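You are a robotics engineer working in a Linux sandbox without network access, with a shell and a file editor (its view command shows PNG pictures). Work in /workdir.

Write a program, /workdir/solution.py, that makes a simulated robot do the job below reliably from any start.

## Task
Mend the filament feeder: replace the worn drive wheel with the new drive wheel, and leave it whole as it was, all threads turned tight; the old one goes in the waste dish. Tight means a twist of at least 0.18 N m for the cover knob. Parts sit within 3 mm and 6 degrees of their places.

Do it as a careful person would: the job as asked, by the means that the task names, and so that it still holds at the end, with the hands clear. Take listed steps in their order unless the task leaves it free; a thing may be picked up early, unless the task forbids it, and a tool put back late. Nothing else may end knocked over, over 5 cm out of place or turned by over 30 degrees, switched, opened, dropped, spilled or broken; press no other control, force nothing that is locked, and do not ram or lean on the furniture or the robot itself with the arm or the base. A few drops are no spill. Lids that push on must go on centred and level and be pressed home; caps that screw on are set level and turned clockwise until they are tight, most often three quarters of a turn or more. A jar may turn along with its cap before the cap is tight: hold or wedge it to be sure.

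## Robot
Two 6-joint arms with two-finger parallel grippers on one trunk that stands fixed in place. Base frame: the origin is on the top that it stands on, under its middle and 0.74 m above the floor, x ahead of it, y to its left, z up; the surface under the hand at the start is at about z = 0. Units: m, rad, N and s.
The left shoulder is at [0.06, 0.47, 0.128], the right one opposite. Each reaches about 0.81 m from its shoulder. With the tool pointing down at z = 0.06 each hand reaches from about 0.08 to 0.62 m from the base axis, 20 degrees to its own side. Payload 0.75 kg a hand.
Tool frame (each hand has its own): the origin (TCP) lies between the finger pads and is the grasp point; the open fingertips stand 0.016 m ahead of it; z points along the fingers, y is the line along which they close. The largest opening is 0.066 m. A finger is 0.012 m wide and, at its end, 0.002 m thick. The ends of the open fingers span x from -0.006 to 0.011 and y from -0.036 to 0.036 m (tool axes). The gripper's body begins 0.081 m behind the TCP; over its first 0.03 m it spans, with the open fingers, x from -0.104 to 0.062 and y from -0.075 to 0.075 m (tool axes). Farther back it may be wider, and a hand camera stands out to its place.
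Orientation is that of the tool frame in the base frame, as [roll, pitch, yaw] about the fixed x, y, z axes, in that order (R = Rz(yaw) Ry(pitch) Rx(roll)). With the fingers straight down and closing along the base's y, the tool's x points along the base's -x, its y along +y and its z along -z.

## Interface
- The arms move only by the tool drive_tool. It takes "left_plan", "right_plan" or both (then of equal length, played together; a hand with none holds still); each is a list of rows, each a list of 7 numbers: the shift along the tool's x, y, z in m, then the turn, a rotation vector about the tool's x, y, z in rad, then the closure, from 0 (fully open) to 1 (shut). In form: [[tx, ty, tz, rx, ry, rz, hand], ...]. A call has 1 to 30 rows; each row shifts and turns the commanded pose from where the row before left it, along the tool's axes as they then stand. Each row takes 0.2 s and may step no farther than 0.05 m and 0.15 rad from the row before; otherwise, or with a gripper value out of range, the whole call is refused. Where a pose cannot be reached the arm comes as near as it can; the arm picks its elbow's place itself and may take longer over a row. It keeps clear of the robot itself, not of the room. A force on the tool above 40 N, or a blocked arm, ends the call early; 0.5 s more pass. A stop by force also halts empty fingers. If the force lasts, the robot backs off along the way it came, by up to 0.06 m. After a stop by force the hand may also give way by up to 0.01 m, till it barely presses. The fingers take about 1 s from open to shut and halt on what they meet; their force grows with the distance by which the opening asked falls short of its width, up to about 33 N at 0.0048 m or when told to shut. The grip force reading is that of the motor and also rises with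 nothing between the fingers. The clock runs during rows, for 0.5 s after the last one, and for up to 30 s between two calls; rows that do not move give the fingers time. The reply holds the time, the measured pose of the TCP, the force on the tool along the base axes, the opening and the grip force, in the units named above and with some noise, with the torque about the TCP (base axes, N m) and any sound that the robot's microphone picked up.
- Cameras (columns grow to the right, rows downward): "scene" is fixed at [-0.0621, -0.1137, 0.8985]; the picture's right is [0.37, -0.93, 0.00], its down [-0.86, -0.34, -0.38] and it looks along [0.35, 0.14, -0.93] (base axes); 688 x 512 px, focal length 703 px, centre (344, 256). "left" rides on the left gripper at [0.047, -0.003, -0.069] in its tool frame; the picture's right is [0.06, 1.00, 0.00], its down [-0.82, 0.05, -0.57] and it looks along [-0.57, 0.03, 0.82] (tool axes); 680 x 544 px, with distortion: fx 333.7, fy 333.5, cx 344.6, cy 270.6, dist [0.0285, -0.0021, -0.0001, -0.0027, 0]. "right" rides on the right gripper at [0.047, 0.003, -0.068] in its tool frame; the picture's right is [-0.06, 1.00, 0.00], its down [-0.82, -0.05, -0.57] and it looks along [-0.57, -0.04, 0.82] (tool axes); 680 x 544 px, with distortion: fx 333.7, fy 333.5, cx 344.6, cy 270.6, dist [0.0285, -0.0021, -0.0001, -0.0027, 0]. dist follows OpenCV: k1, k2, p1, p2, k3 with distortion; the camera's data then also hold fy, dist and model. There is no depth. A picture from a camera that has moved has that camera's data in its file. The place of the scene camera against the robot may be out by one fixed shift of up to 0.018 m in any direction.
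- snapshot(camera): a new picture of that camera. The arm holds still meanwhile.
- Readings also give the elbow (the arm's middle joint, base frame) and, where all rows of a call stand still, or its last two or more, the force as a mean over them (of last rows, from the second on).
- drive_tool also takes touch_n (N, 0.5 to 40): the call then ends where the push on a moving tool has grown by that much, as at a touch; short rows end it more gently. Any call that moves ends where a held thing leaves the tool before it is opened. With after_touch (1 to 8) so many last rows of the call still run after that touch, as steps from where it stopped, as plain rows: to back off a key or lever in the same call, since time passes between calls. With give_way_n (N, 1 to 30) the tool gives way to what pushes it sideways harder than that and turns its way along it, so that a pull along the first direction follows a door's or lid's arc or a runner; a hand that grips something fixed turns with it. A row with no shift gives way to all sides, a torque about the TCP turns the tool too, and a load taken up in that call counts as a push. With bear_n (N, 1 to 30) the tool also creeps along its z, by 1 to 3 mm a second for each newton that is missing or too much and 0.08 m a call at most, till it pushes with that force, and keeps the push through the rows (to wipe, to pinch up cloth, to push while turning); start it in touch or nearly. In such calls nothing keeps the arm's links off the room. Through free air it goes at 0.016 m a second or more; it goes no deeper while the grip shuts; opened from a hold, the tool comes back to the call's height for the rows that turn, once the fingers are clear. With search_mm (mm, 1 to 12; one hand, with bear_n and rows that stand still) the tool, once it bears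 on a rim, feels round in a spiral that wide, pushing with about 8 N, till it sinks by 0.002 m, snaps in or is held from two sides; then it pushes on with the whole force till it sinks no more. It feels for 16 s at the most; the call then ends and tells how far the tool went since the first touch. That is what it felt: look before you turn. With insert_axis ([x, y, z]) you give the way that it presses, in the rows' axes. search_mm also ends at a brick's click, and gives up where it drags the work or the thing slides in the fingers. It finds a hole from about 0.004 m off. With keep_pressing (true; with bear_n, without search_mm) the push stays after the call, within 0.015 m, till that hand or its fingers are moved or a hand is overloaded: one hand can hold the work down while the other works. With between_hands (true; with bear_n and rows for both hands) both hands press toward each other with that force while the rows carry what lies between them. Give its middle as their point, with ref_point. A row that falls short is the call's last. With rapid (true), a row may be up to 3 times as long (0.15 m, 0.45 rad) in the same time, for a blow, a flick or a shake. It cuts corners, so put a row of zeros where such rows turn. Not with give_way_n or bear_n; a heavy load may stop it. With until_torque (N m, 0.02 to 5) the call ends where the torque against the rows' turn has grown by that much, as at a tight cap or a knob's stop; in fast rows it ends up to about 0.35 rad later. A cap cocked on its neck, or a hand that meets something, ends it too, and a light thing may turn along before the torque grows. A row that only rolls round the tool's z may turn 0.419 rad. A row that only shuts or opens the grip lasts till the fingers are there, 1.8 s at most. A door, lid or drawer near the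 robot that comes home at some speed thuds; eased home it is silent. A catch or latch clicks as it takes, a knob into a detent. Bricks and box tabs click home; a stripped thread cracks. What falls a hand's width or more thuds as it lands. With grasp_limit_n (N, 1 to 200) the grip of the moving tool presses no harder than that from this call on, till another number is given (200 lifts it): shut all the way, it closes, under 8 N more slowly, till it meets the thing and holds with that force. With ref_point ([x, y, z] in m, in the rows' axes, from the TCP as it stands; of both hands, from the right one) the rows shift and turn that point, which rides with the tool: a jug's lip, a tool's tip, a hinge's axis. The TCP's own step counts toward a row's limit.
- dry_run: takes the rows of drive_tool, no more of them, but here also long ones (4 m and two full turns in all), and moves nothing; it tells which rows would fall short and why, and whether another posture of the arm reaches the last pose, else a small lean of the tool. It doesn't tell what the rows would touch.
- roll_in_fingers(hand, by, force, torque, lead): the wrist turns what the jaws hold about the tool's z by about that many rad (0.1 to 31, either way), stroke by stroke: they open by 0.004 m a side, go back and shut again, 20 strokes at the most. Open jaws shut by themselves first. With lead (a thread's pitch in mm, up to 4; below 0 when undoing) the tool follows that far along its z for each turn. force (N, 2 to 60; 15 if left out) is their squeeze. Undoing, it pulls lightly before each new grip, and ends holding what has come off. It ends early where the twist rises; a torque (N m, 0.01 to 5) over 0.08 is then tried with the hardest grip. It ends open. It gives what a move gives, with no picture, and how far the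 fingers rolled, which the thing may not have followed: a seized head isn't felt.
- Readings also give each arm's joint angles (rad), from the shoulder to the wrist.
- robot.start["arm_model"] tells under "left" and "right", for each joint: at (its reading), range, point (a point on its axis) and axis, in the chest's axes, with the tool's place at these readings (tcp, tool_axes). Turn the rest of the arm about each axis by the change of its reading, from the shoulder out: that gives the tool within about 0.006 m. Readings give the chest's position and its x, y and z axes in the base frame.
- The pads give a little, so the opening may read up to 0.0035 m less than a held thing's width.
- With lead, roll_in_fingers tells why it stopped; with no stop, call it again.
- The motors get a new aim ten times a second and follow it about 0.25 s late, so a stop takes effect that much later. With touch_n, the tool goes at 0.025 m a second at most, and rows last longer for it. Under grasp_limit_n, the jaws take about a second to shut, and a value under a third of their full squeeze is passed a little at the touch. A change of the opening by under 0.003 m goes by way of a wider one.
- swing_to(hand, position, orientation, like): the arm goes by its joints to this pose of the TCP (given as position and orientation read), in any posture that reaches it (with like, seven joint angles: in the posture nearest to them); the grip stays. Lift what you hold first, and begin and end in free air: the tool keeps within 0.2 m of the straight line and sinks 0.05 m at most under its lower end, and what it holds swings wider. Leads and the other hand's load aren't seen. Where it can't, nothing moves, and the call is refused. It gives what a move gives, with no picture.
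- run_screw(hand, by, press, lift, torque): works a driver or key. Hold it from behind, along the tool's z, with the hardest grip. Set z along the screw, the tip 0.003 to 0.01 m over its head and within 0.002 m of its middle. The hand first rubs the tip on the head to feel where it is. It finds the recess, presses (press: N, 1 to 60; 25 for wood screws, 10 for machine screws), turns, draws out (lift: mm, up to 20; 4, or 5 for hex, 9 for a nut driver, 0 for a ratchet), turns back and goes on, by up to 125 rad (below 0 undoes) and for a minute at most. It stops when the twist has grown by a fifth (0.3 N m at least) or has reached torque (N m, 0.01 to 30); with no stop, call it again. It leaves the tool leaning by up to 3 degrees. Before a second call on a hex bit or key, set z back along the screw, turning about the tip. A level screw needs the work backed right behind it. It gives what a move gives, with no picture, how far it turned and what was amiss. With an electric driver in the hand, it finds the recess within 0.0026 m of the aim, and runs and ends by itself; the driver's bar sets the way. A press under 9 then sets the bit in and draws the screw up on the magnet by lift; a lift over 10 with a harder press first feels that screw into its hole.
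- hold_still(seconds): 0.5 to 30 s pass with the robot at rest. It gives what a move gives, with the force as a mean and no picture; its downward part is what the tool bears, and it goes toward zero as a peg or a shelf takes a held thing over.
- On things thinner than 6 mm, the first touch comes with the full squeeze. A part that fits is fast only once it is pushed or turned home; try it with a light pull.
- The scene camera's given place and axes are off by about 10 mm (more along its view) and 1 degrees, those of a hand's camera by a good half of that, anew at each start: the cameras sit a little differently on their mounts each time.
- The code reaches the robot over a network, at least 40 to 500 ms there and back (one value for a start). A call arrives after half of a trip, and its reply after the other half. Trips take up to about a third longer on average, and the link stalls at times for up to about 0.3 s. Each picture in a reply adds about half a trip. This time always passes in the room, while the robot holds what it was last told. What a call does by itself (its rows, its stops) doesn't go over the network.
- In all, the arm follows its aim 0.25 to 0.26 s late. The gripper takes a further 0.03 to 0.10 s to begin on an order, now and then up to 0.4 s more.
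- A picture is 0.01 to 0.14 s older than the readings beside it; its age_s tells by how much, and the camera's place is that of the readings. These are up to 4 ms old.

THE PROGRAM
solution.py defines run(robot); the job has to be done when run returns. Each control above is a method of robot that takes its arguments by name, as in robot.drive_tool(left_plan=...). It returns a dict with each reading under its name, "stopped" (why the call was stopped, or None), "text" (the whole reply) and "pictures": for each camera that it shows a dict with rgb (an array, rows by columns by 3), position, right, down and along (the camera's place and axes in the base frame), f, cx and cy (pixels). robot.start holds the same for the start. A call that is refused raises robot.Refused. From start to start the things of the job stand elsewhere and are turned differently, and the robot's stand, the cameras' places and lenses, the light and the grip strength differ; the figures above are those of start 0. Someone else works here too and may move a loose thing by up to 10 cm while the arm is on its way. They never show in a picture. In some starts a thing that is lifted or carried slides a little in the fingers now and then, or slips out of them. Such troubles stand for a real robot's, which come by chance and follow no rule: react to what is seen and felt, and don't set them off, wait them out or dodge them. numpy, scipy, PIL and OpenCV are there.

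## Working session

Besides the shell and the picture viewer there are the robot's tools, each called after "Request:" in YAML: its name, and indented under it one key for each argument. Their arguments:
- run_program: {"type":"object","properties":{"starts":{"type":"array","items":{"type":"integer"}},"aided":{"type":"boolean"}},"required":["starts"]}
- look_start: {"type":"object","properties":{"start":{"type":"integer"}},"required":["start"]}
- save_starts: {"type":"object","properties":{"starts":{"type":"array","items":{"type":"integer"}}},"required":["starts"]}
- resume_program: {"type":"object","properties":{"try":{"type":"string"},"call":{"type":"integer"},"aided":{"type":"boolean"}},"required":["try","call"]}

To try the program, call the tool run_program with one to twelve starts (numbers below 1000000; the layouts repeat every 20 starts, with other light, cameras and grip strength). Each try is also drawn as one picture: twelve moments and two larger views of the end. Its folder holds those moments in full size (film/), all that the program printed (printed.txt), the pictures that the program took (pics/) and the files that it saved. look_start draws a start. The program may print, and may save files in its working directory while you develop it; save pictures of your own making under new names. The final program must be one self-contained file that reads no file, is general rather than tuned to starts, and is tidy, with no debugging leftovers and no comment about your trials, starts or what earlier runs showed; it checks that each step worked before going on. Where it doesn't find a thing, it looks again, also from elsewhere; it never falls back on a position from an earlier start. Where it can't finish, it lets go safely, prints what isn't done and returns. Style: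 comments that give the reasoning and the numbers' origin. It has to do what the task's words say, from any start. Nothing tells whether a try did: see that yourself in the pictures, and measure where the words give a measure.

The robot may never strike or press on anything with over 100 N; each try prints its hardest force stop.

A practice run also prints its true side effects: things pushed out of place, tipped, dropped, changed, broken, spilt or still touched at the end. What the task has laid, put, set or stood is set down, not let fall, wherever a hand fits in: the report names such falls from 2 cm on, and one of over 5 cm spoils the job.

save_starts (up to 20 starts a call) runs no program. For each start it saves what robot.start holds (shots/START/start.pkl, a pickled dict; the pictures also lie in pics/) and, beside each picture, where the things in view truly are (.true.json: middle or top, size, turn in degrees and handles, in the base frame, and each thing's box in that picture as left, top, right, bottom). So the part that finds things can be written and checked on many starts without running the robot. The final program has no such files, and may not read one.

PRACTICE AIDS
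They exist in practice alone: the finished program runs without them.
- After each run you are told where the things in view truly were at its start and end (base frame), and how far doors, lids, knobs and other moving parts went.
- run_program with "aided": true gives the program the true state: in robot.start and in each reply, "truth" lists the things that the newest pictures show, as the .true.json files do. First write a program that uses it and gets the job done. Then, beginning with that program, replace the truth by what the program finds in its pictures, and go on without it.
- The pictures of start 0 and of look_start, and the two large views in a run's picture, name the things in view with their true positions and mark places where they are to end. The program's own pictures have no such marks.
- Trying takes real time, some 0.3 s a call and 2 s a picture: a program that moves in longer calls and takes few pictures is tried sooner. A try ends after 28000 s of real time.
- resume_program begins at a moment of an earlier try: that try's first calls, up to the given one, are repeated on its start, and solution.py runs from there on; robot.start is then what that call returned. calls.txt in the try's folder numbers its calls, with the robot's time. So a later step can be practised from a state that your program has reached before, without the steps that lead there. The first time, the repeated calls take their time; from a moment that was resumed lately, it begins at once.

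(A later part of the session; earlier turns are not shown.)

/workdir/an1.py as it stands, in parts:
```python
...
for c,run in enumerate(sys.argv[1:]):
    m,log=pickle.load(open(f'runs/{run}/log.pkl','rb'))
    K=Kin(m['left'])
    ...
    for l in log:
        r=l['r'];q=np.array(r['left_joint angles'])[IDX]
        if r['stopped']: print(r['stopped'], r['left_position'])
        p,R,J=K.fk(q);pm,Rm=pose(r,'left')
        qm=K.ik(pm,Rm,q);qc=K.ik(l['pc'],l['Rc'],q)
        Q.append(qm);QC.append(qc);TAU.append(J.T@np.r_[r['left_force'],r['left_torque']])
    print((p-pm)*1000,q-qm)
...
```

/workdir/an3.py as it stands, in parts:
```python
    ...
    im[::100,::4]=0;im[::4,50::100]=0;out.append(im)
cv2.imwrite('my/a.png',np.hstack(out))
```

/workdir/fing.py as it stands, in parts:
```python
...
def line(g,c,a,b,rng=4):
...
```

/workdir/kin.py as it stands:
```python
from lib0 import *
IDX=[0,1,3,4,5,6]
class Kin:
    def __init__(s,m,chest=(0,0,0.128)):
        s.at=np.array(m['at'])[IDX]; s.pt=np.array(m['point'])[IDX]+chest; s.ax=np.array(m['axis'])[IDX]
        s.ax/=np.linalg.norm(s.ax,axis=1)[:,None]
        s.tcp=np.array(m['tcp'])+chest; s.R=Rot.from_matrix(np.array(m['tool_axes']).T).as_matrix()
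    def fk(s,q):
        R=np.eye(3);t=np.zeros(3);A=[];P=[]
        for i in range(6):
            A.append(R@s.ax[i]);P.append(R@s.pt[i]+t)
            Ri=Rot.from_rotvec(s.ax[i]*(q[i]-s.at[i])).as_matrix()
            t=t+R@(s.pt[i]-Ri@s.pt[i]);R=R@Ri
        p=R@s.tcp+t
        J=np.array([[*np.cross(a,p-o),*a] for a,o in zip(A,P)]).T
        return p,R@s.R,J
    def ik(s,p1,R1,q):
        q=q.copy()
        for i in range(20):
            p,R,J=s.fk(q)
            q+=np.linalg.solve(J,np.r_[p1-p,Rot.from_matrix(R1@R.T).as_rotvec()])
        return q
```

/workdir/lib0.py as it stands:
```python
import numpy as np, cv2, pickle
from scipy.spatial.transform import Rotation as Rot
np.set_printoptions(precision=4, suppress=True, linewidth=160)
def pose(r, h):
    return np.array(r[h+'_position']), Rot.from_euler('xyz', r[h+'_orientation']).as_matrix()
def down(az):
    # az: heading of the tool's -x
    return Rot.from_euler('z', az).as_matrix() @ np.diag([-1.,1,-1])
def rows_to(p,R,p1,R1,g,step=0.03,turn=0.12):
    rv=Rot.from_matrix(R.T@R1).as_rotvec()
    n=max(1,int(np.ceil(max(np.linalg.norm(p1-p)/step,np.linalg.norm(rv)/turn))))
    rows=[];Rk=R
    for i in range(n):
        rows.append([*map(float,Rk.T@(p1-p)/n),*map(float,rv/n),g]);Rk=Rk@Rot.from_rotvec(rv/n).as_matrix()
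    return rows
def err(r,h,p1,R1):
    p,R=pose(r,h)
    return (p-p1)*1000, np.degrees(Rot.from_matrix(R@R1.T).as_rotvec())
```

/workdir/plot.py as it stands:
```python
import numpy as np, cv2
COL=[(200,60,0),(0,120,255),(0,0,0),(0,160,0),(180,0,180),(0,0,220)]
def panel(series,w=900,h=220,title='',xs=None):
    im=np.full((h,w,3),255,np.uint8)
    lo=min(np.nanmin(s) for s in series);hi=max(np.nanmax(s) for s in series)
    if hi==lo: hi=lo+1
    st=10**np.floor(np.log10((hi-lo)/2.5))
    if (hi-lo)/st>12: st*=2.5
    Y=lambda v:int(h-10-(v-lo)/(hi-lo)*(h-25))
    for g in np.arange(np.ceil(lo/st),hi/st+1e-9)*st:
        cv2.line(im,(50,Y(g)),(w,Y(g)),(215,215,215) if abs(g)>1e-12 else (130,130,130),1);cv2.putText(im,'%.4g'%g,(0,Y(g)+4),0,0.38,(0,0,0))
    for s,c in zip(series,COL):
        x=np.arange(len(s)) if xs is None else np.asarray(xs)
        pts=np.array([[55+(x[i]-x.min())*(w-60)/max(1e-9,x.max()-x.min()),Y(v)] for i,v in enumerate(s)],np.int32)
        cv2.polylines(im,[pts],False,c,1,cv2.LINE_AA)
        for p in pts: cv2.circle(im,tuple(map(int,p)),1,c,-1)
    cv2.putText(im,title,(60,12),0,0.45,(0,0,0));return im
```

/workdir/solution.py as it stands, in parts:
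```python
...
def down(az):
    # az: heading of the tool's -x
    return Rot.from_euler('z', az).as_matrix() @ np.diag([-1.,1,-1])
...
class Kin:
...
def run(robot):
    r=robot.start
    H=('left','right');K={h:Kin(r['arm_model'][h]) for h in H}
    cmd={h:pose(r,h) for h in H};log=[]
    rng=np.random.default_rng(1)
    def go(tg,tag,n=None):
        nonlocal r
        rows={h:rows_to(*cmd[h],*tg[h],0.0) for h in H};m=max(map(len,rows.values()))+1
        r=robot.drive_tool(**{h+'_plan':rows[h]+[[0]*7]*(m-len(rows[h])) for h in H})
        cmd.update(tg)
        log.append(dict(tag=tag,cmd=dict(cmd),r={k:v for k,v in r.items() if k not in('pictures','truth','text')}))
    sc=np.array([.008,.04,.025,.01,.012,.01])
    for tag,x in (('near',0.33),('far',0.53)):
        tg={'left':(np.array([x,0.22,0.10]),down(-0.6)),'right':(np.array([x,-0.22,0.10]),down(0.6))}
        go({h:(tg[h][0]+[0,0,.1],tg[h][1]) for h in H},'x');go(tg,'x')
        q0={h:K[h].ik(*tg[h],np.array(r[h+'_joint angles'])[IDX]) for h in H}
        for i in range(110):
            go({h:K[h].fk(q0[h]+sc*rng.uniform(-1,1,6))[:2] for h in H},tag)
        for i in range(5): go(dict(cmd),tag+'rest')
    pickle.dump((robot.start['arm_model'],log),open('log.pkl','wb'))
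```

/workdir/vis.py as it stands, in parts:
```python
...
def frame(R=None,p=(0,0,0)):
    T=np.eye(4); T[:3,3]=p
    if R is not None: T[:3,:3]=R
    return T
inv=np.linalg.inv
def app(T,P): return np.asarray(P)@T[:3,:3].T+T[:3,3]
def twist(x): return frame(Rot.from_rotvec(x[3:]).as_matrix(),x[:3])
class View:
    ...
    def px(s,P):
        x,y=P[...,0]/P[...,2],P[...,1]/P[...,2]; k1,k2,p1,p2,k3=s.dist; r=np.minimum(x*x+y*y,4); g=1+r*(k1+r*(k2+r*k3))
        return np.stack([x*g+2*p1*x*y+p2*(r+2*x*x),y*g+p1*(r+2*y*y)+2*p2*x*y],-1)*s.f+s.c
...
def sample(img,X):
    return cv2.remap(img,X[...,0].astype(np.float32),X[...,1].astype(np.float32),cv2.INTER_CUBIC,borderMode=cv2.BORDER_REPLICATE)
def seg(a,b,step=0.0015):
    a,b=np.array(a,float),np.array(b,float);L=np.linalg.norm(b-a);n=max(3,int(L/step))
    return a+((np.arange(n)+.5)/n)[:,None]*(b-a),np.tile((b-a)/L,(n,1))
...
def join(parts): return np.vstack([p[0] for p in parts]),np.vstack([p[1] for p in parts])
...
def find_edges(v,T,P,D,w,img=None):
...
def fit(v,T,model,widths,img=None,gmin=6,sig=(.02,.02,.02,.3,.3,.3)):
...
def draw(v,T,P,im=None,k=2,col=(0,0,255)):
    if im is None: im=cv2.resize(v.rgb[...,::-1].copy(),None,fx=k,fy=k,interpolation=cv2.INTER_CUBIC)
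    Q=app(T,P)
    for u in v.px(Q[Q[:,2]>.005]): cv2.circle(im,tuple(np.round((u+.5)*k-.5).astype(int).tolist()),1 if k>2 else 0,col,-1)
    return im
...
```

```bash
cd /workdir
cat > an4.py <<'EOF'
from kin import *
import sys
rows=[]
for run in ('006_start2','006_start4','006_start5'):
  m,log=pickle.load(open(f'runs/{run}/log.pkl','rb'))
  for h in ('left','right'):
    K=Kin(m[h])
    for tag in('near','far'):
        Q=[];QC=[];QJ=[]
        for l in log:
            if l['tag']!=tag: continue
            r=l['r'];q=np.array(r[h+'_joint angles'])[IDX];QJ.append(q)
            Q.append(K.ik(*pose(r,h),q));QC.append(K.ik(*l['cmd'][h],q))
        Q,QC,QJ=map(np.array,(Q,QC,QJ))
        pull=QC[1:]-Q[:-1];dq=np.diff(Q,axis=0);e=(QC-Q)[1:]
        out=[]
        for j in range(6):
            th=[.002,.005,.005,.003,.003,.003][j]
            a,b=e[dq[:,j]>th,j],e[dq[:,j]<-th,j]
            out.append('%5.1f %5.1f %4.1f'%((a.mean()-b.mean())*500,(a.mean()+b.mean())*500,(a.std()+b.std())*500))
        print(run,h[0],tag[0],' | '.join(out),(Q-QJ).std(0).round(4))
        if run=='006_start2' and h=='left' or run=='006_start4' and h=='right':
            ims=[]
            for j in range(6):
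                im=np.full((300,330,3),255,np.uint8);s=140/np.abs(pull[:,j]).max()
                cv2.line(im,(0,150),(330,150),(200,200,200));cv2.line(im,(165,0),(165,300),(200,200,200))
                for a,b in zip(pull[:,j],dq[:,j]): cv2.circle(im,(int(165+a*s),int(150-b*s)),2,(200,0,0),-1)
                cv2.putText(im,'j%d %.3f'%(j,140/s),(5,15),0,.5,(0,0,0));ims.append(im)
            rows.append(np.hstack(ims))
cv2.imwrite('my/a.png',np.vstack(rows))
for l in log[-5:]: print(l['r']['left_position'],l['r']['left_orientation'],l['r']['left_joint angles'],l['r']['left_force'])
EOF
python3 an4.py
```

```text
006_start2 l n   1.7   2.6  2.1 |  16.9  -1.3  1.9 |   6.2  -2.7  3.0 |   1.3  -7.5  2.2 |   2.4   1.6  3.1 |   1.2   6.1  3.4 [0.0007 0.0007 0.0009 0.0009 0.0009 0.001 ]
006_start2 l f   2.1   2.8  1.3 |  20.5 -14.0  6.1 |   2.3  -0.3  6.9 |   1.5 -11.8  2.1 |   0.2  -0.2  5.4 |   1.6   4.4  3.1 [0.0006 0.0009 0.0013 0.0009 0.0011 0.0008]
006_start2 r n   2.5   1.2  1.7 |  15.3  -5.8  2.4 |   6.7   1.0  3.6 |   1.3  -2.3  1.9 |   2.0  -0.6  3.7 |   0.6   1.9  3.1 [0.0008 0.0008 0.0008 0.0008 0.0011 0.0011]
006_start2 r f   2.2   0.9  1.4 |  20.2 -18.5  3.7 |   2.1  11.2  6.2 |   0.9  -6.0  2.1 |   0.5  -8.2  4.9 |   1.2   0.1  2.9 [0.0006 0.001  0.0015 0.0008 0.0012 0.0007]
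006_start4 l n   2.3   3.2  2.0 |  16.1   1.4  2.1 |   6.3  -4.0  2.6 |   1.5  -9.3  2.1 |   1.8   3.0  2.9 |   1.7   7.1  2.8 [0.0006 0.0008 0.0009 0.0008 0.001  0.001 ]
006_start4 l f   2.0   3.4  1.3 |  20.9 -10.0  2.9 |   4.2  -2.2  5.2 |   1.9 -13.9  2.3 |   0.8   0.5  4.3 |   1.8   4.4  3.4 [0.0007 0.0009 0.0016 0.0007 0.0014 0.0009]
006_start4 r n   2.5   1.6  1.5 |  18.3  -6.3  1.7 |   7.2   1.7  2.6 |   1.9   1.0  2.3 |   2.3  -1.5  3.3 |   1.0   1.3  3.0 [0.0007 0.0008 0.0009 0.0008 0.001  0.001 ]
006_start4 r f   2.4   0.8  1.1 |  22.3 -17.3  2.9 |   5.8   7.3  5.0 |   1.1  -2.8  1.9 |   1.3  -6.9  4.2 |   1.5   0.3  2.6 [0.0006 0.0009 0.0013 0.0008 0.0012 0.0009]
006_start5 l n   1.8  -2.3  2.7 |  15.7  -5.3  3.9 |   5.9  -1.1  3.4 |   1.3   4.6  2.4 |   2.5   0.6  3.4 |   1.2  -4.6  3.9 [0.0007 0.0008 0.0009 0.0009 0.0011 0.001 ]
006_start5 l f   1.6  -0.7  2.0 |  19.4 -14.6  4.5 |   2.7   2.5  6.8 |   1.3   0.5  2.1 |   0.3  -1.4  6.2 |   1.7  -0.1  3.2 [0.0007 0.001  0.0015 0.0008 0.0012 0.0008]
006_start5 r n   1.4   2.3  2.4 |  17.2  -2.4  3.7 |   6.9  -1.7  3.6 |   1.2  -8.4  2.0 |   1.8   2.5  3.7 |   0.0   5.6  3.9 [0.0007 0.0007 0.001  0.0008 0.001  0.001 ]
006_start5 r f   2.4   2.1  2.4 |  21.2 -13.5  6.2 |   4.8   3.8  8.9 |   1.2 -12.1  2.3 |  -0.2  -3.4  5.1 |   1.5   2.0  3.0 [0.0007 0.0009 0.0017 0.0009 0.0014 0.0009]
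[0.5332, 0.2197, 0.0965] [3.142, 0.0, 2.553] [0.487, 0.688, 0.0, 0.969, 0.0, 1.487, -0.103] [-7.2, 2.4, -3.8]
[0.5333, 0.2197, 0.0968] [3.142, 0.0, 2.553] [0.487, 0.688, 0.0, 0.967, 0.0, 1.487, -0.103] [-5.5, 2.4, -3.4]
[0.5332, 0.2196, 0.0974] [3.142, 0.0, 2.553] [0.487, 0.688, 0.0, 0.967, 0.0, 1.487, -0.103] [-5.2, 3.0, -3.0]
[0.5333, 0.2196, 0.0976] [3.142, 0.0, 2.553] [0.487, 0.688, 0.0, 0.967, 0.0, 1.487, -0.103] [-4.4, 2.3, -3.0]
[0.5334, 0.2196, 0.0978] [-3.142, 0.002, 2.553] [0.487, 0.688, 0.0, 0.967, 0.0, 1.489, -0.103] [-5.2, 1.8, -2.6]
```

View /workdir/my/a.png

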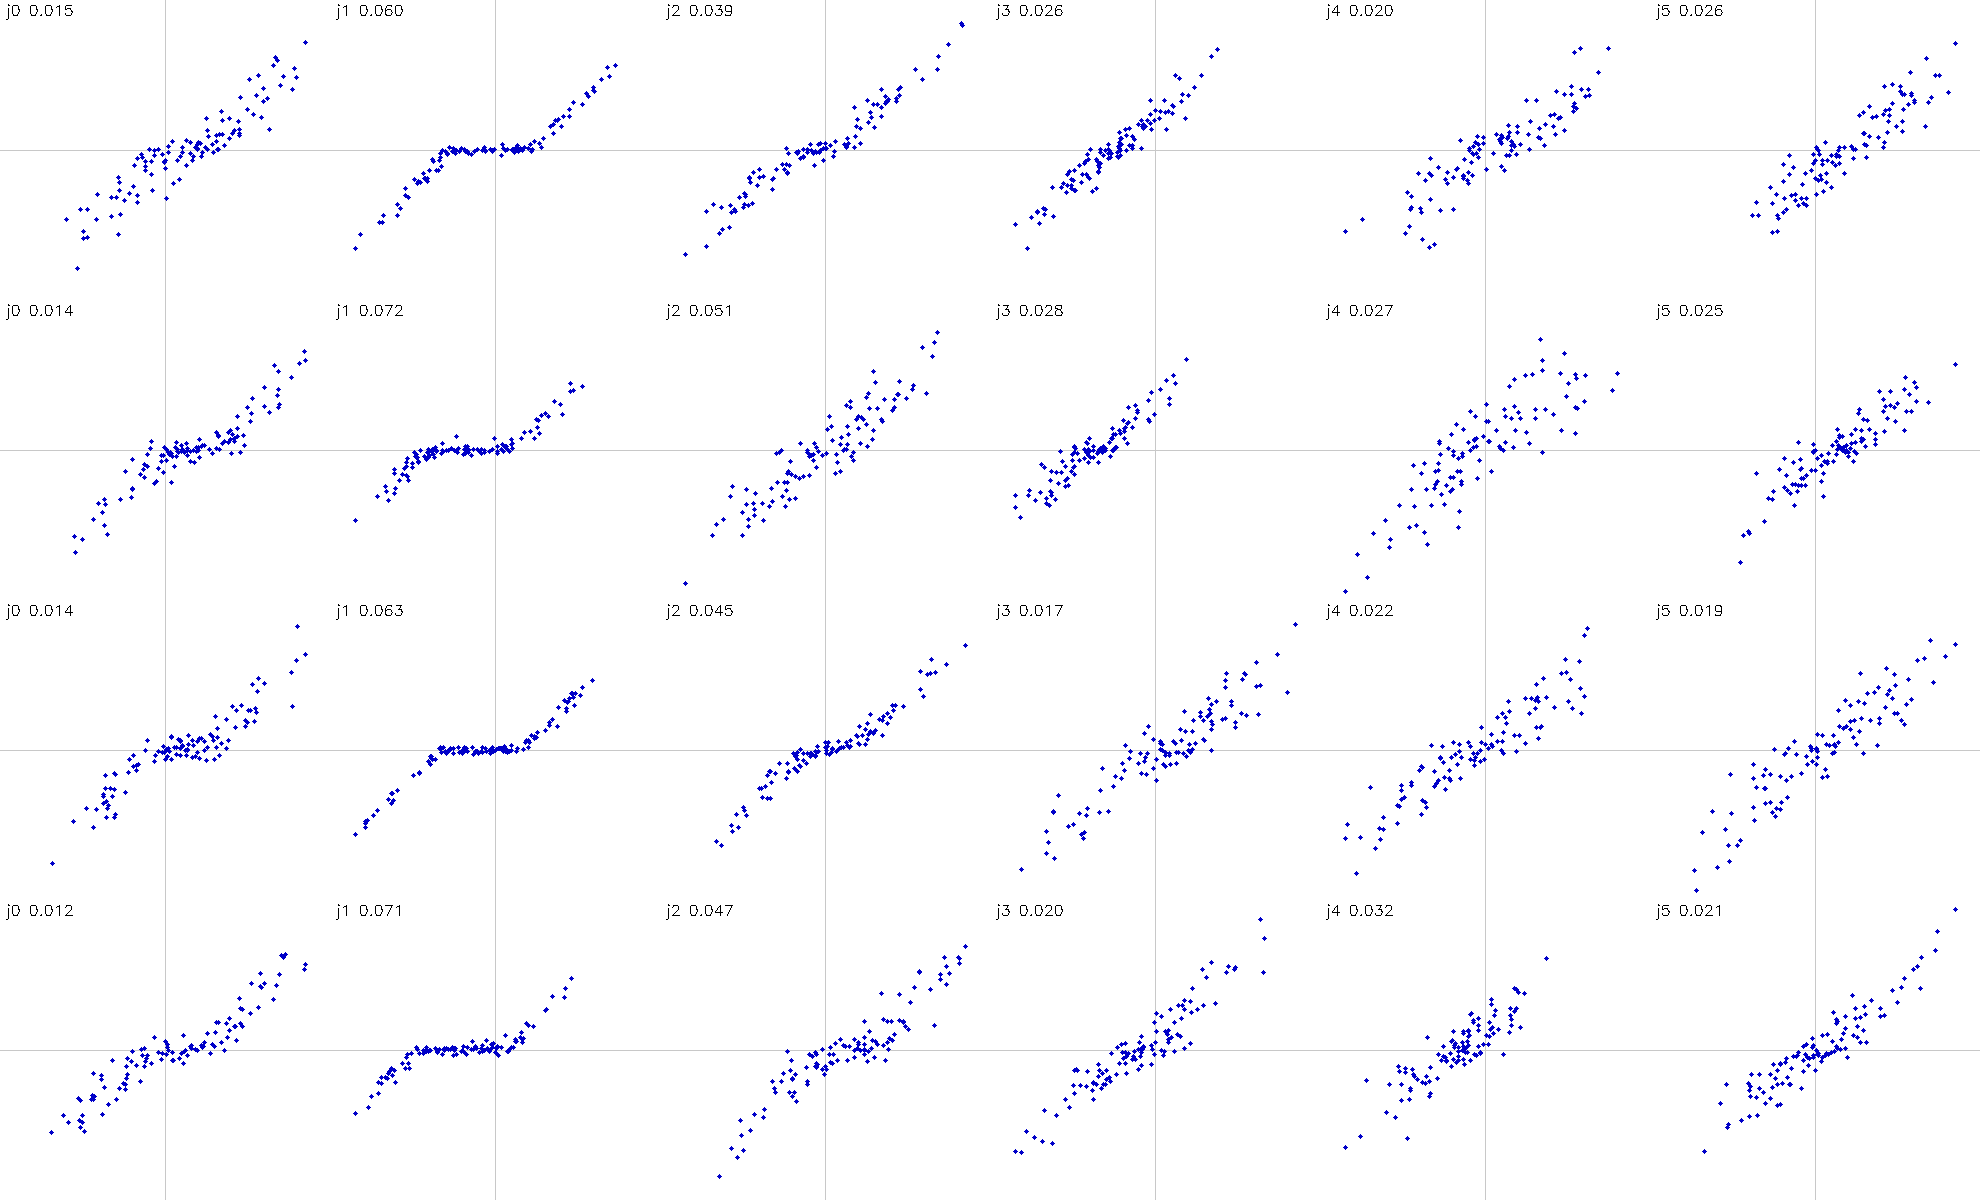

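```bash
cd /workdir; cat > an5.py <<'EOF'
from kin import *
for run in ('006_start2','006_start4'):
  m,log=pickle.load(open(f'runs/{run}/log.pkl','rb'))
  for h in ('left',):
    K=Kin(m[h])
    for tag in('near','far'):
        Q=[];QC=[];F=[]
        for l in log:
            if l['tag']!=tag: continue
            r=l['r'];q=np.array(r[h+'_joint angles'])[IDX];F.append(np.r_[r[h+'_force'],r[h+'_torque']])
            Q.append(K.ik(*pose(r,h),q));QC.append(K.ik(*l['cmd'][h],q))
        Q,QC,F=map(np.array,(Q,QC,F));J=K.fk(Q.mean(0))[2]
        from scipy.optimize import least_squares
        def res(x):
            pull=QC[1:]-Q[:-1]-x[:6];d=np.abs(x[6:]);return np.diff(Q,axis=0)-(pull-np.clip(pull,-d,d))
        o=least_squares(lambda x:res(x).ravel(),np.r_[np.zeros(6),.002,.018,.006,.002,.002,.002]);R=res(o.x)
        print(run,tag,'bias',o.x[:6],'band',o.x[6:]);print(' res sd',R.std(0),'cart',(R@J.T).std(0))
        print(' corr\n',np.corrcoef(R.T).round(1))
        print(' autocorr',[round(np.corrcoef(R[1:,j],R[:-1,j])[0,1],2) for j in range(6)])
        A=np.c_[np.diff(QC,axis=0),QC[1:]-QC.mean(0),np.ones(len(R))];c=np.linalg.lstsq(A,R,rcond=None)[0];print(' after regress',(R-A@c).std(0))
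EOF
python3 an5.py
```

```text
006_start2 near bias [ 0.0023 -0.0016 -0.0024 -0.0076  0.0017  0.0057] band [0.0024 0.0172 0.0063 0.0016 0.0029 0.0019]
 res sd [0.0017 0.0016 0.0026 0.002  0.0027 0.0032] cart [0.0006 0.0006 0.0007 0.0019 0.0022 0.0025]
 corr
 [[ 1.  -0.2  0.1 -0.6 -0.2  0.6]
 [-0.2  1.  -0.4  0.2 -0.  -0.3]
 [ 0.1 -0.4  1.  -0.1 -0.6  0.1]
 [-0.6  0.2 -0.1  1.   0.1 -0.5]
 [-0.2 -0.  -0.6  0.1  1.  -0.1]
 [ 0.6 -0.3  0.1 -0.5 -0.1  1. ]]
 autocorr [np.float64(0.41), np.float64(0.12), np.float64(0.15), np.float64(0.19), np.float64(0.07), np.float64(0.13)]
 after regress [0.0015 0.0015 0.0025 0.0017 0.0024 0.003 ]
006_start2 far bias [ 0.0027 -0.0132 -0.0001 -0.012  -0.0002  0.0044] band [0.0025 0.0223 0.0047 0.0021 0.0026 0.0023]
 res sd [0.0011 0.0028 0.0063 0.002  0.0052 0.0027] cart [0.0007 0.0006 0.0016 0.0023 0.0033 0.0025]
 corr
 [[ 1.   0.1 -0.1 -0.3  0.1  0.4]
 [ 0.1  1.  -0.6 -0.   0.5  0. ]
 [-0.1 -0.6  1.   0.2 -0.9 -0.1]
 [-0.3 -0.   0.2  1.  -0.2 -0.3]
 [ 0.1  0.5 -0.9 -0.2  1.   0.2]
 [ 0.4  0.  -0.1 -0.3  0.2  1. ]]
 autocorr [np.float64(0.13), np.float64(-0.11), np.float64(0.35), np.float64(-0.09), np.float64(0.29), np.float64(0.04)]
 after regress [0.001  0.0025 0.0058 0.0019 0.0048 0.0025]
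006_start4 near bias [ 0.0033  0.0014 -0.0039 -0.0095  0.003   0.0072] band [0.003  0.0164 0.0065 0.0018 0.003  0.0027]
 res sd [0.0015 0.0017 0.0022 0.002  0.0025 0.0028] cart [0.0006 0.0005 0.0007 0.0022 0.0025 0.0023]
 corr
 [[ 1.  -0.2  0.1 -0.5 -0.1  0.6]
 [-0.2  1.  -0.4  0.1  0.3 -0.1]
 [ 0.1 -0.4  1.  -0.1 -0.5  0. ]
 [-0.5  0.1 -0.1  1.   0.2 -0.5]
 [-0.1  0.3 -0.5  0.2  1.  -0. ]
 [ 0.6 -0.1  0.  -0.5 -0.   1. ]]
 autocorr [np.float64(0.03), np.float64(-0.03), np.float64(0.14), np.float64(-0.13), np.float64(-0.03), np.float64(-0.27)]
 after regress [0.0014 0.0016 0.0021 0.0019 0.0023 0.0027]
006_start4 far bias [ 0.0032 -0.0101 -0.0022 -0.0136  0.0008  0.0048] band [0.0025 0.0209 0.005  0.0022 0.0026 0.003 ]
 res sd [0.0011 0.0023 0.0046 0.0019 0.0039 0.0025] cart [0.0007 0.0006 0.0012 0.0025 0.0033 0.0023]
 corr
 [[ 1.   0.2 -0.  -0.5  0.1  0.4]
 [ 0.2  1.  -0.6 -0.1  0.5  0.1]
 [-0.  -0.6  1.   0.  -0.7 -0.1]
 [-0.5 -0.1  0.   1.  -0.  -0.4]
 [ 0.1  0.5 -0.7 -0.   1.   0.1]
 [ 0.4  0.1 -0.1 -0.4  0.1  1. ]]
 autocorr [np.float64(0.04), np.float64(0.0), np.float64(0.26), np.float64(0.04), np.float64(-0.04), np.float64(-0.09)]
 after regress [0.001  0.0022 0.0044 0.0017 0.0037 0.0023]
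```

```bash
cd /workdir; python3 - <<'EOF'
s=open('solution.py').read()
i=s.index("    sc=np.array")
s=s[:i]+'''    tg={'left':(np.array([0.52,0.47,0.10]),down(0)),'right':(np.array([0.52,-0.47,0.10]),down(0))}
    go({h:(tg[h][0]+[0,0,.1],tg[h][1]) for h in H},'x');go(tg,'x')
    for ax in range(3):
        e=np.eye(3)[ax]*(1 if ax<2 else -1)
        go({h:(tg[h][0]-e*0.02,tg[h][1]) for h in H},'x')
        for i in range(40):
            go({h:(tg[h][0]+e*i*(0.00025 if h=='left' else 0.0006),tg[h][1]) for h in H},'s%d'%ax)
    for i in range(15):
        go({h:(tg[h][0]+[0.0,0,0.01],tg[h][1]) for h in H},'x');go(tg,'rep')
    for i in range(15):
        go({h:(tg[h][0]+[0.01,0.01,0.0],tg[h][1]) for h in H},'x');go(tg,'rep2')
    pickle.dump((robot.start['arm_model'],log),open('log.pkl','wb'))
'''
open('solution.py','w').write(s)
EOF
cat > an6.py <<'EOF'
from kin import *
from plot import *
m,log=pickle.load(open(f'runs/007_start2/log.pkl','rb'))
rows=[]
for tag in('s0','s1','s2','rep','rep2'):
    P=[]
    for h in('left','right'):
        L=[l for l in log if l['tag']==tag]
        p=np.array([l['r'][h+'_position'] for l in L])*1000;c=np.array([l['cmd'][h][0] for l in L])*1000
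        o=np.array([Rot.from_matrix(pose(l['r'],h)[1]@l['cmd'][h][1].T).as_rotvec() for l in L])*1000
        P.append(panel(list((p-c).T),w=480,title=tag+h+' pos err xyz'));P.append(panel(list(o.T),w=480,title='rot err mrad'))
    rows.append(np.hstack(P))
cv2.imwrite('my/a.png',np.vstack(rows))
EOF
```

```text
(no output)
```

Request:
run_program:
  starts: [2]

```text
start 2: the program ran to its end; ended at 205 s after 185 calls; force stops 0; side effects: none; picture: runs/007_start2/film.png
truly, at the start (base frame, m): filament feeder middle [0.209, -0.031, 0.05], turned 59.0 degrees; new drive wheel middle [0.064, 0.184, 0.008], turned 18.0 degrees; feeder cover middle [0.21, -0.031, 0.082], turned 59.0 degrees; cover knob middle [0.226, -0.042, 0.092], turned 59.0 degrees; worn drive wheel middle [0.209, -0.031, 0.068], turned 59.0 degrees; waste top [0.192, -0.23, 0.004], turned 87.0 degrees; waste dish middle [0.192, -0.23, 0.011], turned 87.0 degrees; spares dish middle [0.213, 0.242, 0.007], turned 97.0 degrees
truly, at the end (base frame, m): filament feeder middle [0.209, -0.031, 0.05], turned 59.0 degrees; new drive wheel middle [0.064, 0.184, 0.008], turned 18.0 degrees; feeder cover middle [0.21, -0.031, 0.082], turned 59.0 degrees; cover knob middle [0.226, -0.042, 0.092], turned 59.0 degrees; worn drive wheel middle [0.209, -0.031, 0.068], turned 59.0 degrees; waste top [0.192, -0.23, 0.004], turned 87.0 degrees; spares dish middle [0.213, 0.242, 0.007], turned 97.0 degrees; waste dish middle [0.192, -0.23, 0.011], turned 87.0 degrees
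```

```bash
cd /workdir; python3 an6.py
```

```text
(no output)
```

View /workdir/my/a.png

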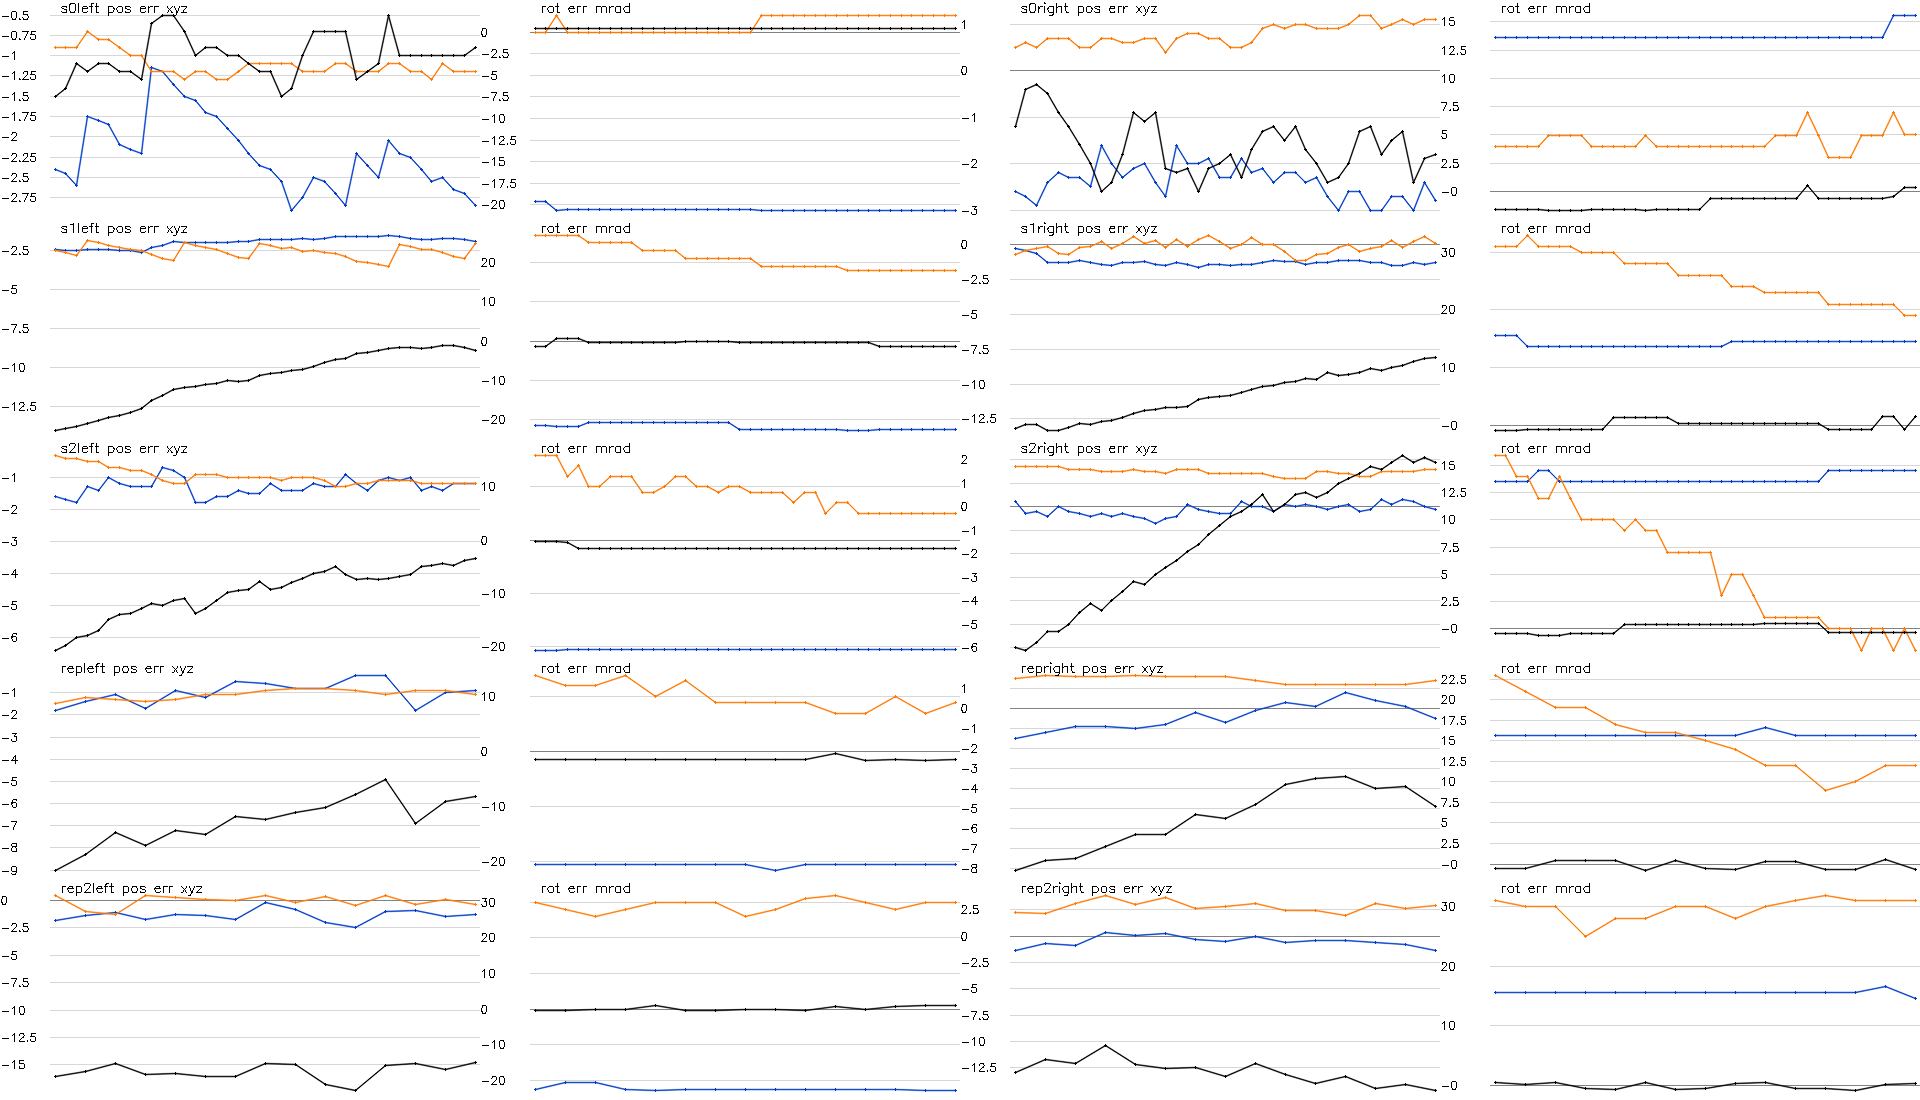

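```bash
cd /workdir
cat > an7.py <<'EOF'
from vis import *
from scipy.optimize import least_squares
def nominal(h):
    s=1 if h=='left' else -1
    return frame(Rot.from_matrix(np.array([[0.06*s,0.9982,0],[-0.8171,0.049*s,-0.5744],[-0.574,0.0345*s,0.818]]).T).as_matrix(),[0.047,-0.003*s,-0.0685])
def model(m,L=(.035,.05)):
    w,yo,ox,oy,ix=m;parts=[]
    for s in(-1,1):
        A=np.array([.0002+w,s*.033,.016]);B=np.array([.0002,s*.033,.016]);O=A+[0,s*yo,0]
        o=np.array([ox,s*oy,-1]);i=np.array([-ix,0,-1])
        for a,b,n in((O+o*L[0],O+o*.003,14),(A*.85+B*.15,A*.15+B*.85,10),(B+i*.003,B+i*L[1],18)):
            if s>0:a,b=b,a
            parts.append(seg(a,b,np.linalg.norm(a-b)/(n+.5)))
    return join(parts)
def coarse(v,X0,P,D):
    g=np.log(v.img.mean(2)+8)
    T=inv(X0);Q=app(T,P);uv=v.px(Q);t=v.px(Q+1e-4*D@T[:3,:3].T)-uv;t/=np.linalg.norm(t,axis=1)[:,None];n=np.c_[t[:,1],-t[:,0]]
    G=np.stack(np.meshgrid(*[np.arange(-.016,.0161,.001)]*2,np.arange(-.02,.0201,.002)),-1).reshape(-1,3)
    U=v.px(Q[None]+G[:,None]);sc=np.clip(sample(g,U+4*n)-sample(g,U-4*n),-.6,.6).mean(1)
    return frame(None,G[sc.argmax()])@T,g,sc.max()
m=np.array([.0104,.0005,0.05,.45,.178])
data=[]
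for s in range(20):
    d=pickle.load(open(f'shots/{s}/start.pkl','rb'))
    for h in('left','right'): data.append((View(d['pictures'][h]),h))
_,_,log=pickle.load(open('runs/005_start19/log.pkl','rb'));data.append((View(log[22]['pic']),'left'))
Ts={}
for it in range(3):
    obs=[]
    P,D=model(m,(.012,.02) if it==0 else (.025,.045))
    for k,(v,h) in enumerate(data):
        g=np.log(v.img.mean(2)+8)
        T=coarse(v,nominal(h),P,D)[0] if it==0 else Ts[k]
        T,info=fit(v,T,lambda e:(P,D),(6,4,3,2),img=g,gmin=.04,sig=(.01,.01,.01,.005,.005,.005))
        Ts[k]=T
        uv,n,o,gg=find_edges(v,T,P,D,3,img=v.img.mean(2))
        if info['good']>.7*len(P): obs.append((k,uv+o[:,None]*n,n,gg>4))
    def Tk(k,x): 
        X=nominal(data[k][1]);return inv(frame(None,x[:3])@X@twist(np.r_[0,0,0,x[3:]]))
    def res(x):
        P=model(x[:5],(.012,.02) if it==0 else (.025,.045))[0];r=[]
        for i,(k,t,n,ok) in enumerate(obs):
            y=x[5+6*i:11+6*i];r+=[((data[k][0].px(app(Tk(k,y),P))-t)*n).sum(1)*ok,y/[.005,.005,.005,.007,.007,.007]*.3]
        return np.concatenate(r)
    x0=np.r_[m,np.concatenate([np.r_[inv(Ts[k])[:3,3]-nominal(data[k][1])[:3,3],0,0,0] for k,*_ in obs])]
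    o=least_squares(res,x0,loss='soft_l1',f_scale=.4,x_scale='jac',max_nfev=12);m=o.x[:5];Y=o.x[5:].reshape(-1,6)
    print(len(obs),m.round(5).tolist(),np.median(abs(o.fun)));print(Y.mean(0)*1000,Y.std(0)*1000,Y[-1]*1000)
    for i,(k,*_) in enumerate(obs): Ts[k]=Tk(k,Y[i])
v=data[-1][0];cv2.imwrite('my/a.png',draw(v,Ts[40],model(m,(.025,.045))[0],k=3)[500:1400,100:1900])
EOF
time python3 an7.py
```

```text
19 [0.01041, 0.00154, -0.01251, 0.58912, 0.17603] 0.11928708902732518
[ 0.9682  1.109   1.4926  1.1027 -0.0427 -0.7183] [3.9362 2.7835 6.3796 1.1763 0.7352 5.7332] [ 5.6779  0.2693  0.2673  1.1476 -0.3896 -1.8864]
12 [0.00959, 0.00358, -0.08581, 0.81719, 0.1707] 0.07886977587690594
[ 3.7341  1.5853 -0.7396  2.053  -0.5327 -0.1591] [2.8398 2.7932 6.0227 4.3437 4.6993 6.0398] [ 5.5045  0.6476  0.1063  5.2732 -3.6773 -2.1952]
11 [0.00951, 0.00367, -0.08773, 0.82251, 0.17358] 0.13884213725630104
[ 1.2772  0.8641  1.7312 -0.2657 -0.5216  0.7944] [4.6392 3.1543 6.6144 1.311  2.7685 6.8723] [ 5.5278  0.5737  0.1717  2.0356 -3.0888 -2.7971]
real	0m14.593s
user	0m16.383s
sys	0m1.592s
```

View /workdir/my/a.png

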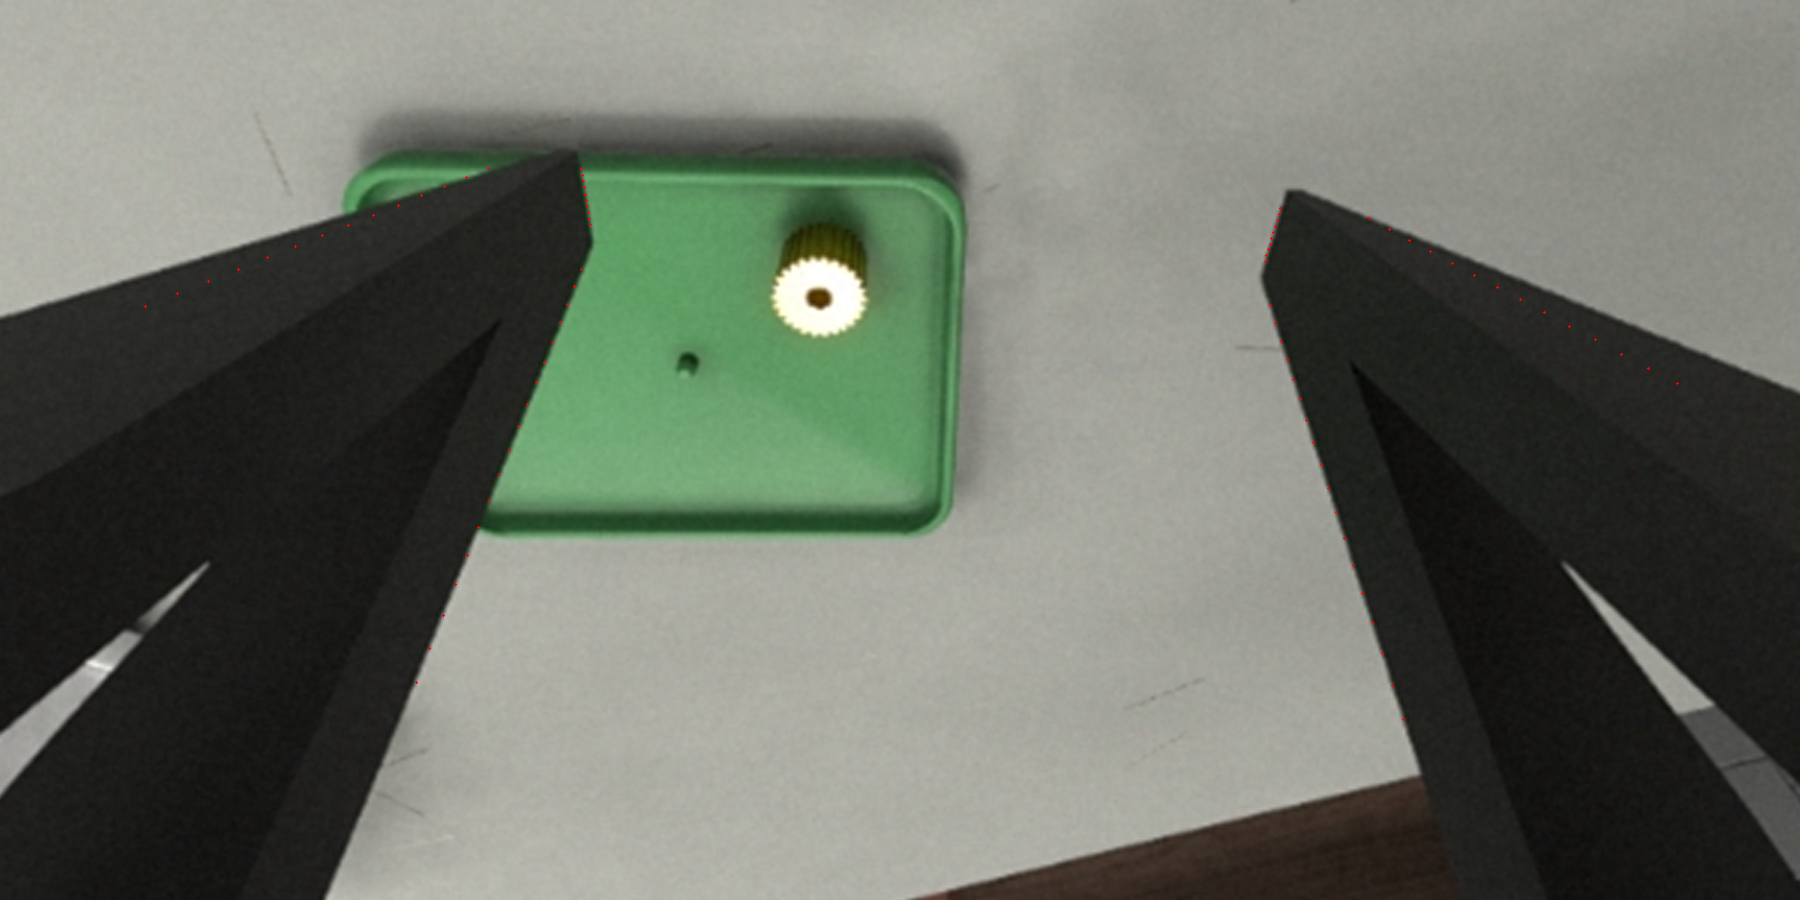

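```bash
cd /workdir; sed -i 's/m=np.array(\[.0104,.0005,0.05,.45,.178\])/m=np.array([.0104,.0015,0.2,.27,.178])/' an7.py; python3 an7.py
```

```text
36 [0.01014, 0.00125, 0.2438, 0.28877, 0.17663] 0.07162557943920278
[ 0.807   0.8023  2.0265 -1.5499  2.4232 -1.0154] [ 3.5153  2.2713  5.8637  8.9779 12.26    5.8824] [ 5.629   0.6228  0.267   3.4759 -3.6578 -1.2397]
36 [0.01015, 0.00125, 0.24412, 0.28856, 0.17792] 0.32692389500771285
[ 0.6897  0.9836  2.2908 -0.8591  0.4184 -0.2685] [3.6927 2.85   5.6089 3.8339 5.1272 3.4178] [ 5.496   0.5168  0.9594  1.8056 -0.7614  0.7357]
37 [0.01015, 0.00124, 0.24446, 0.28813, 0.1795] 0.263500008131587
[ 0.5754  1.1044  2.4984 -0.8089  0.1842 -0.6305] [3.8047 2.9432 5.6301 2.9759 3.2001 3.9009] [ 5.6737  0.1861  0.678   0.8505  0.6859 -1.7496]
```

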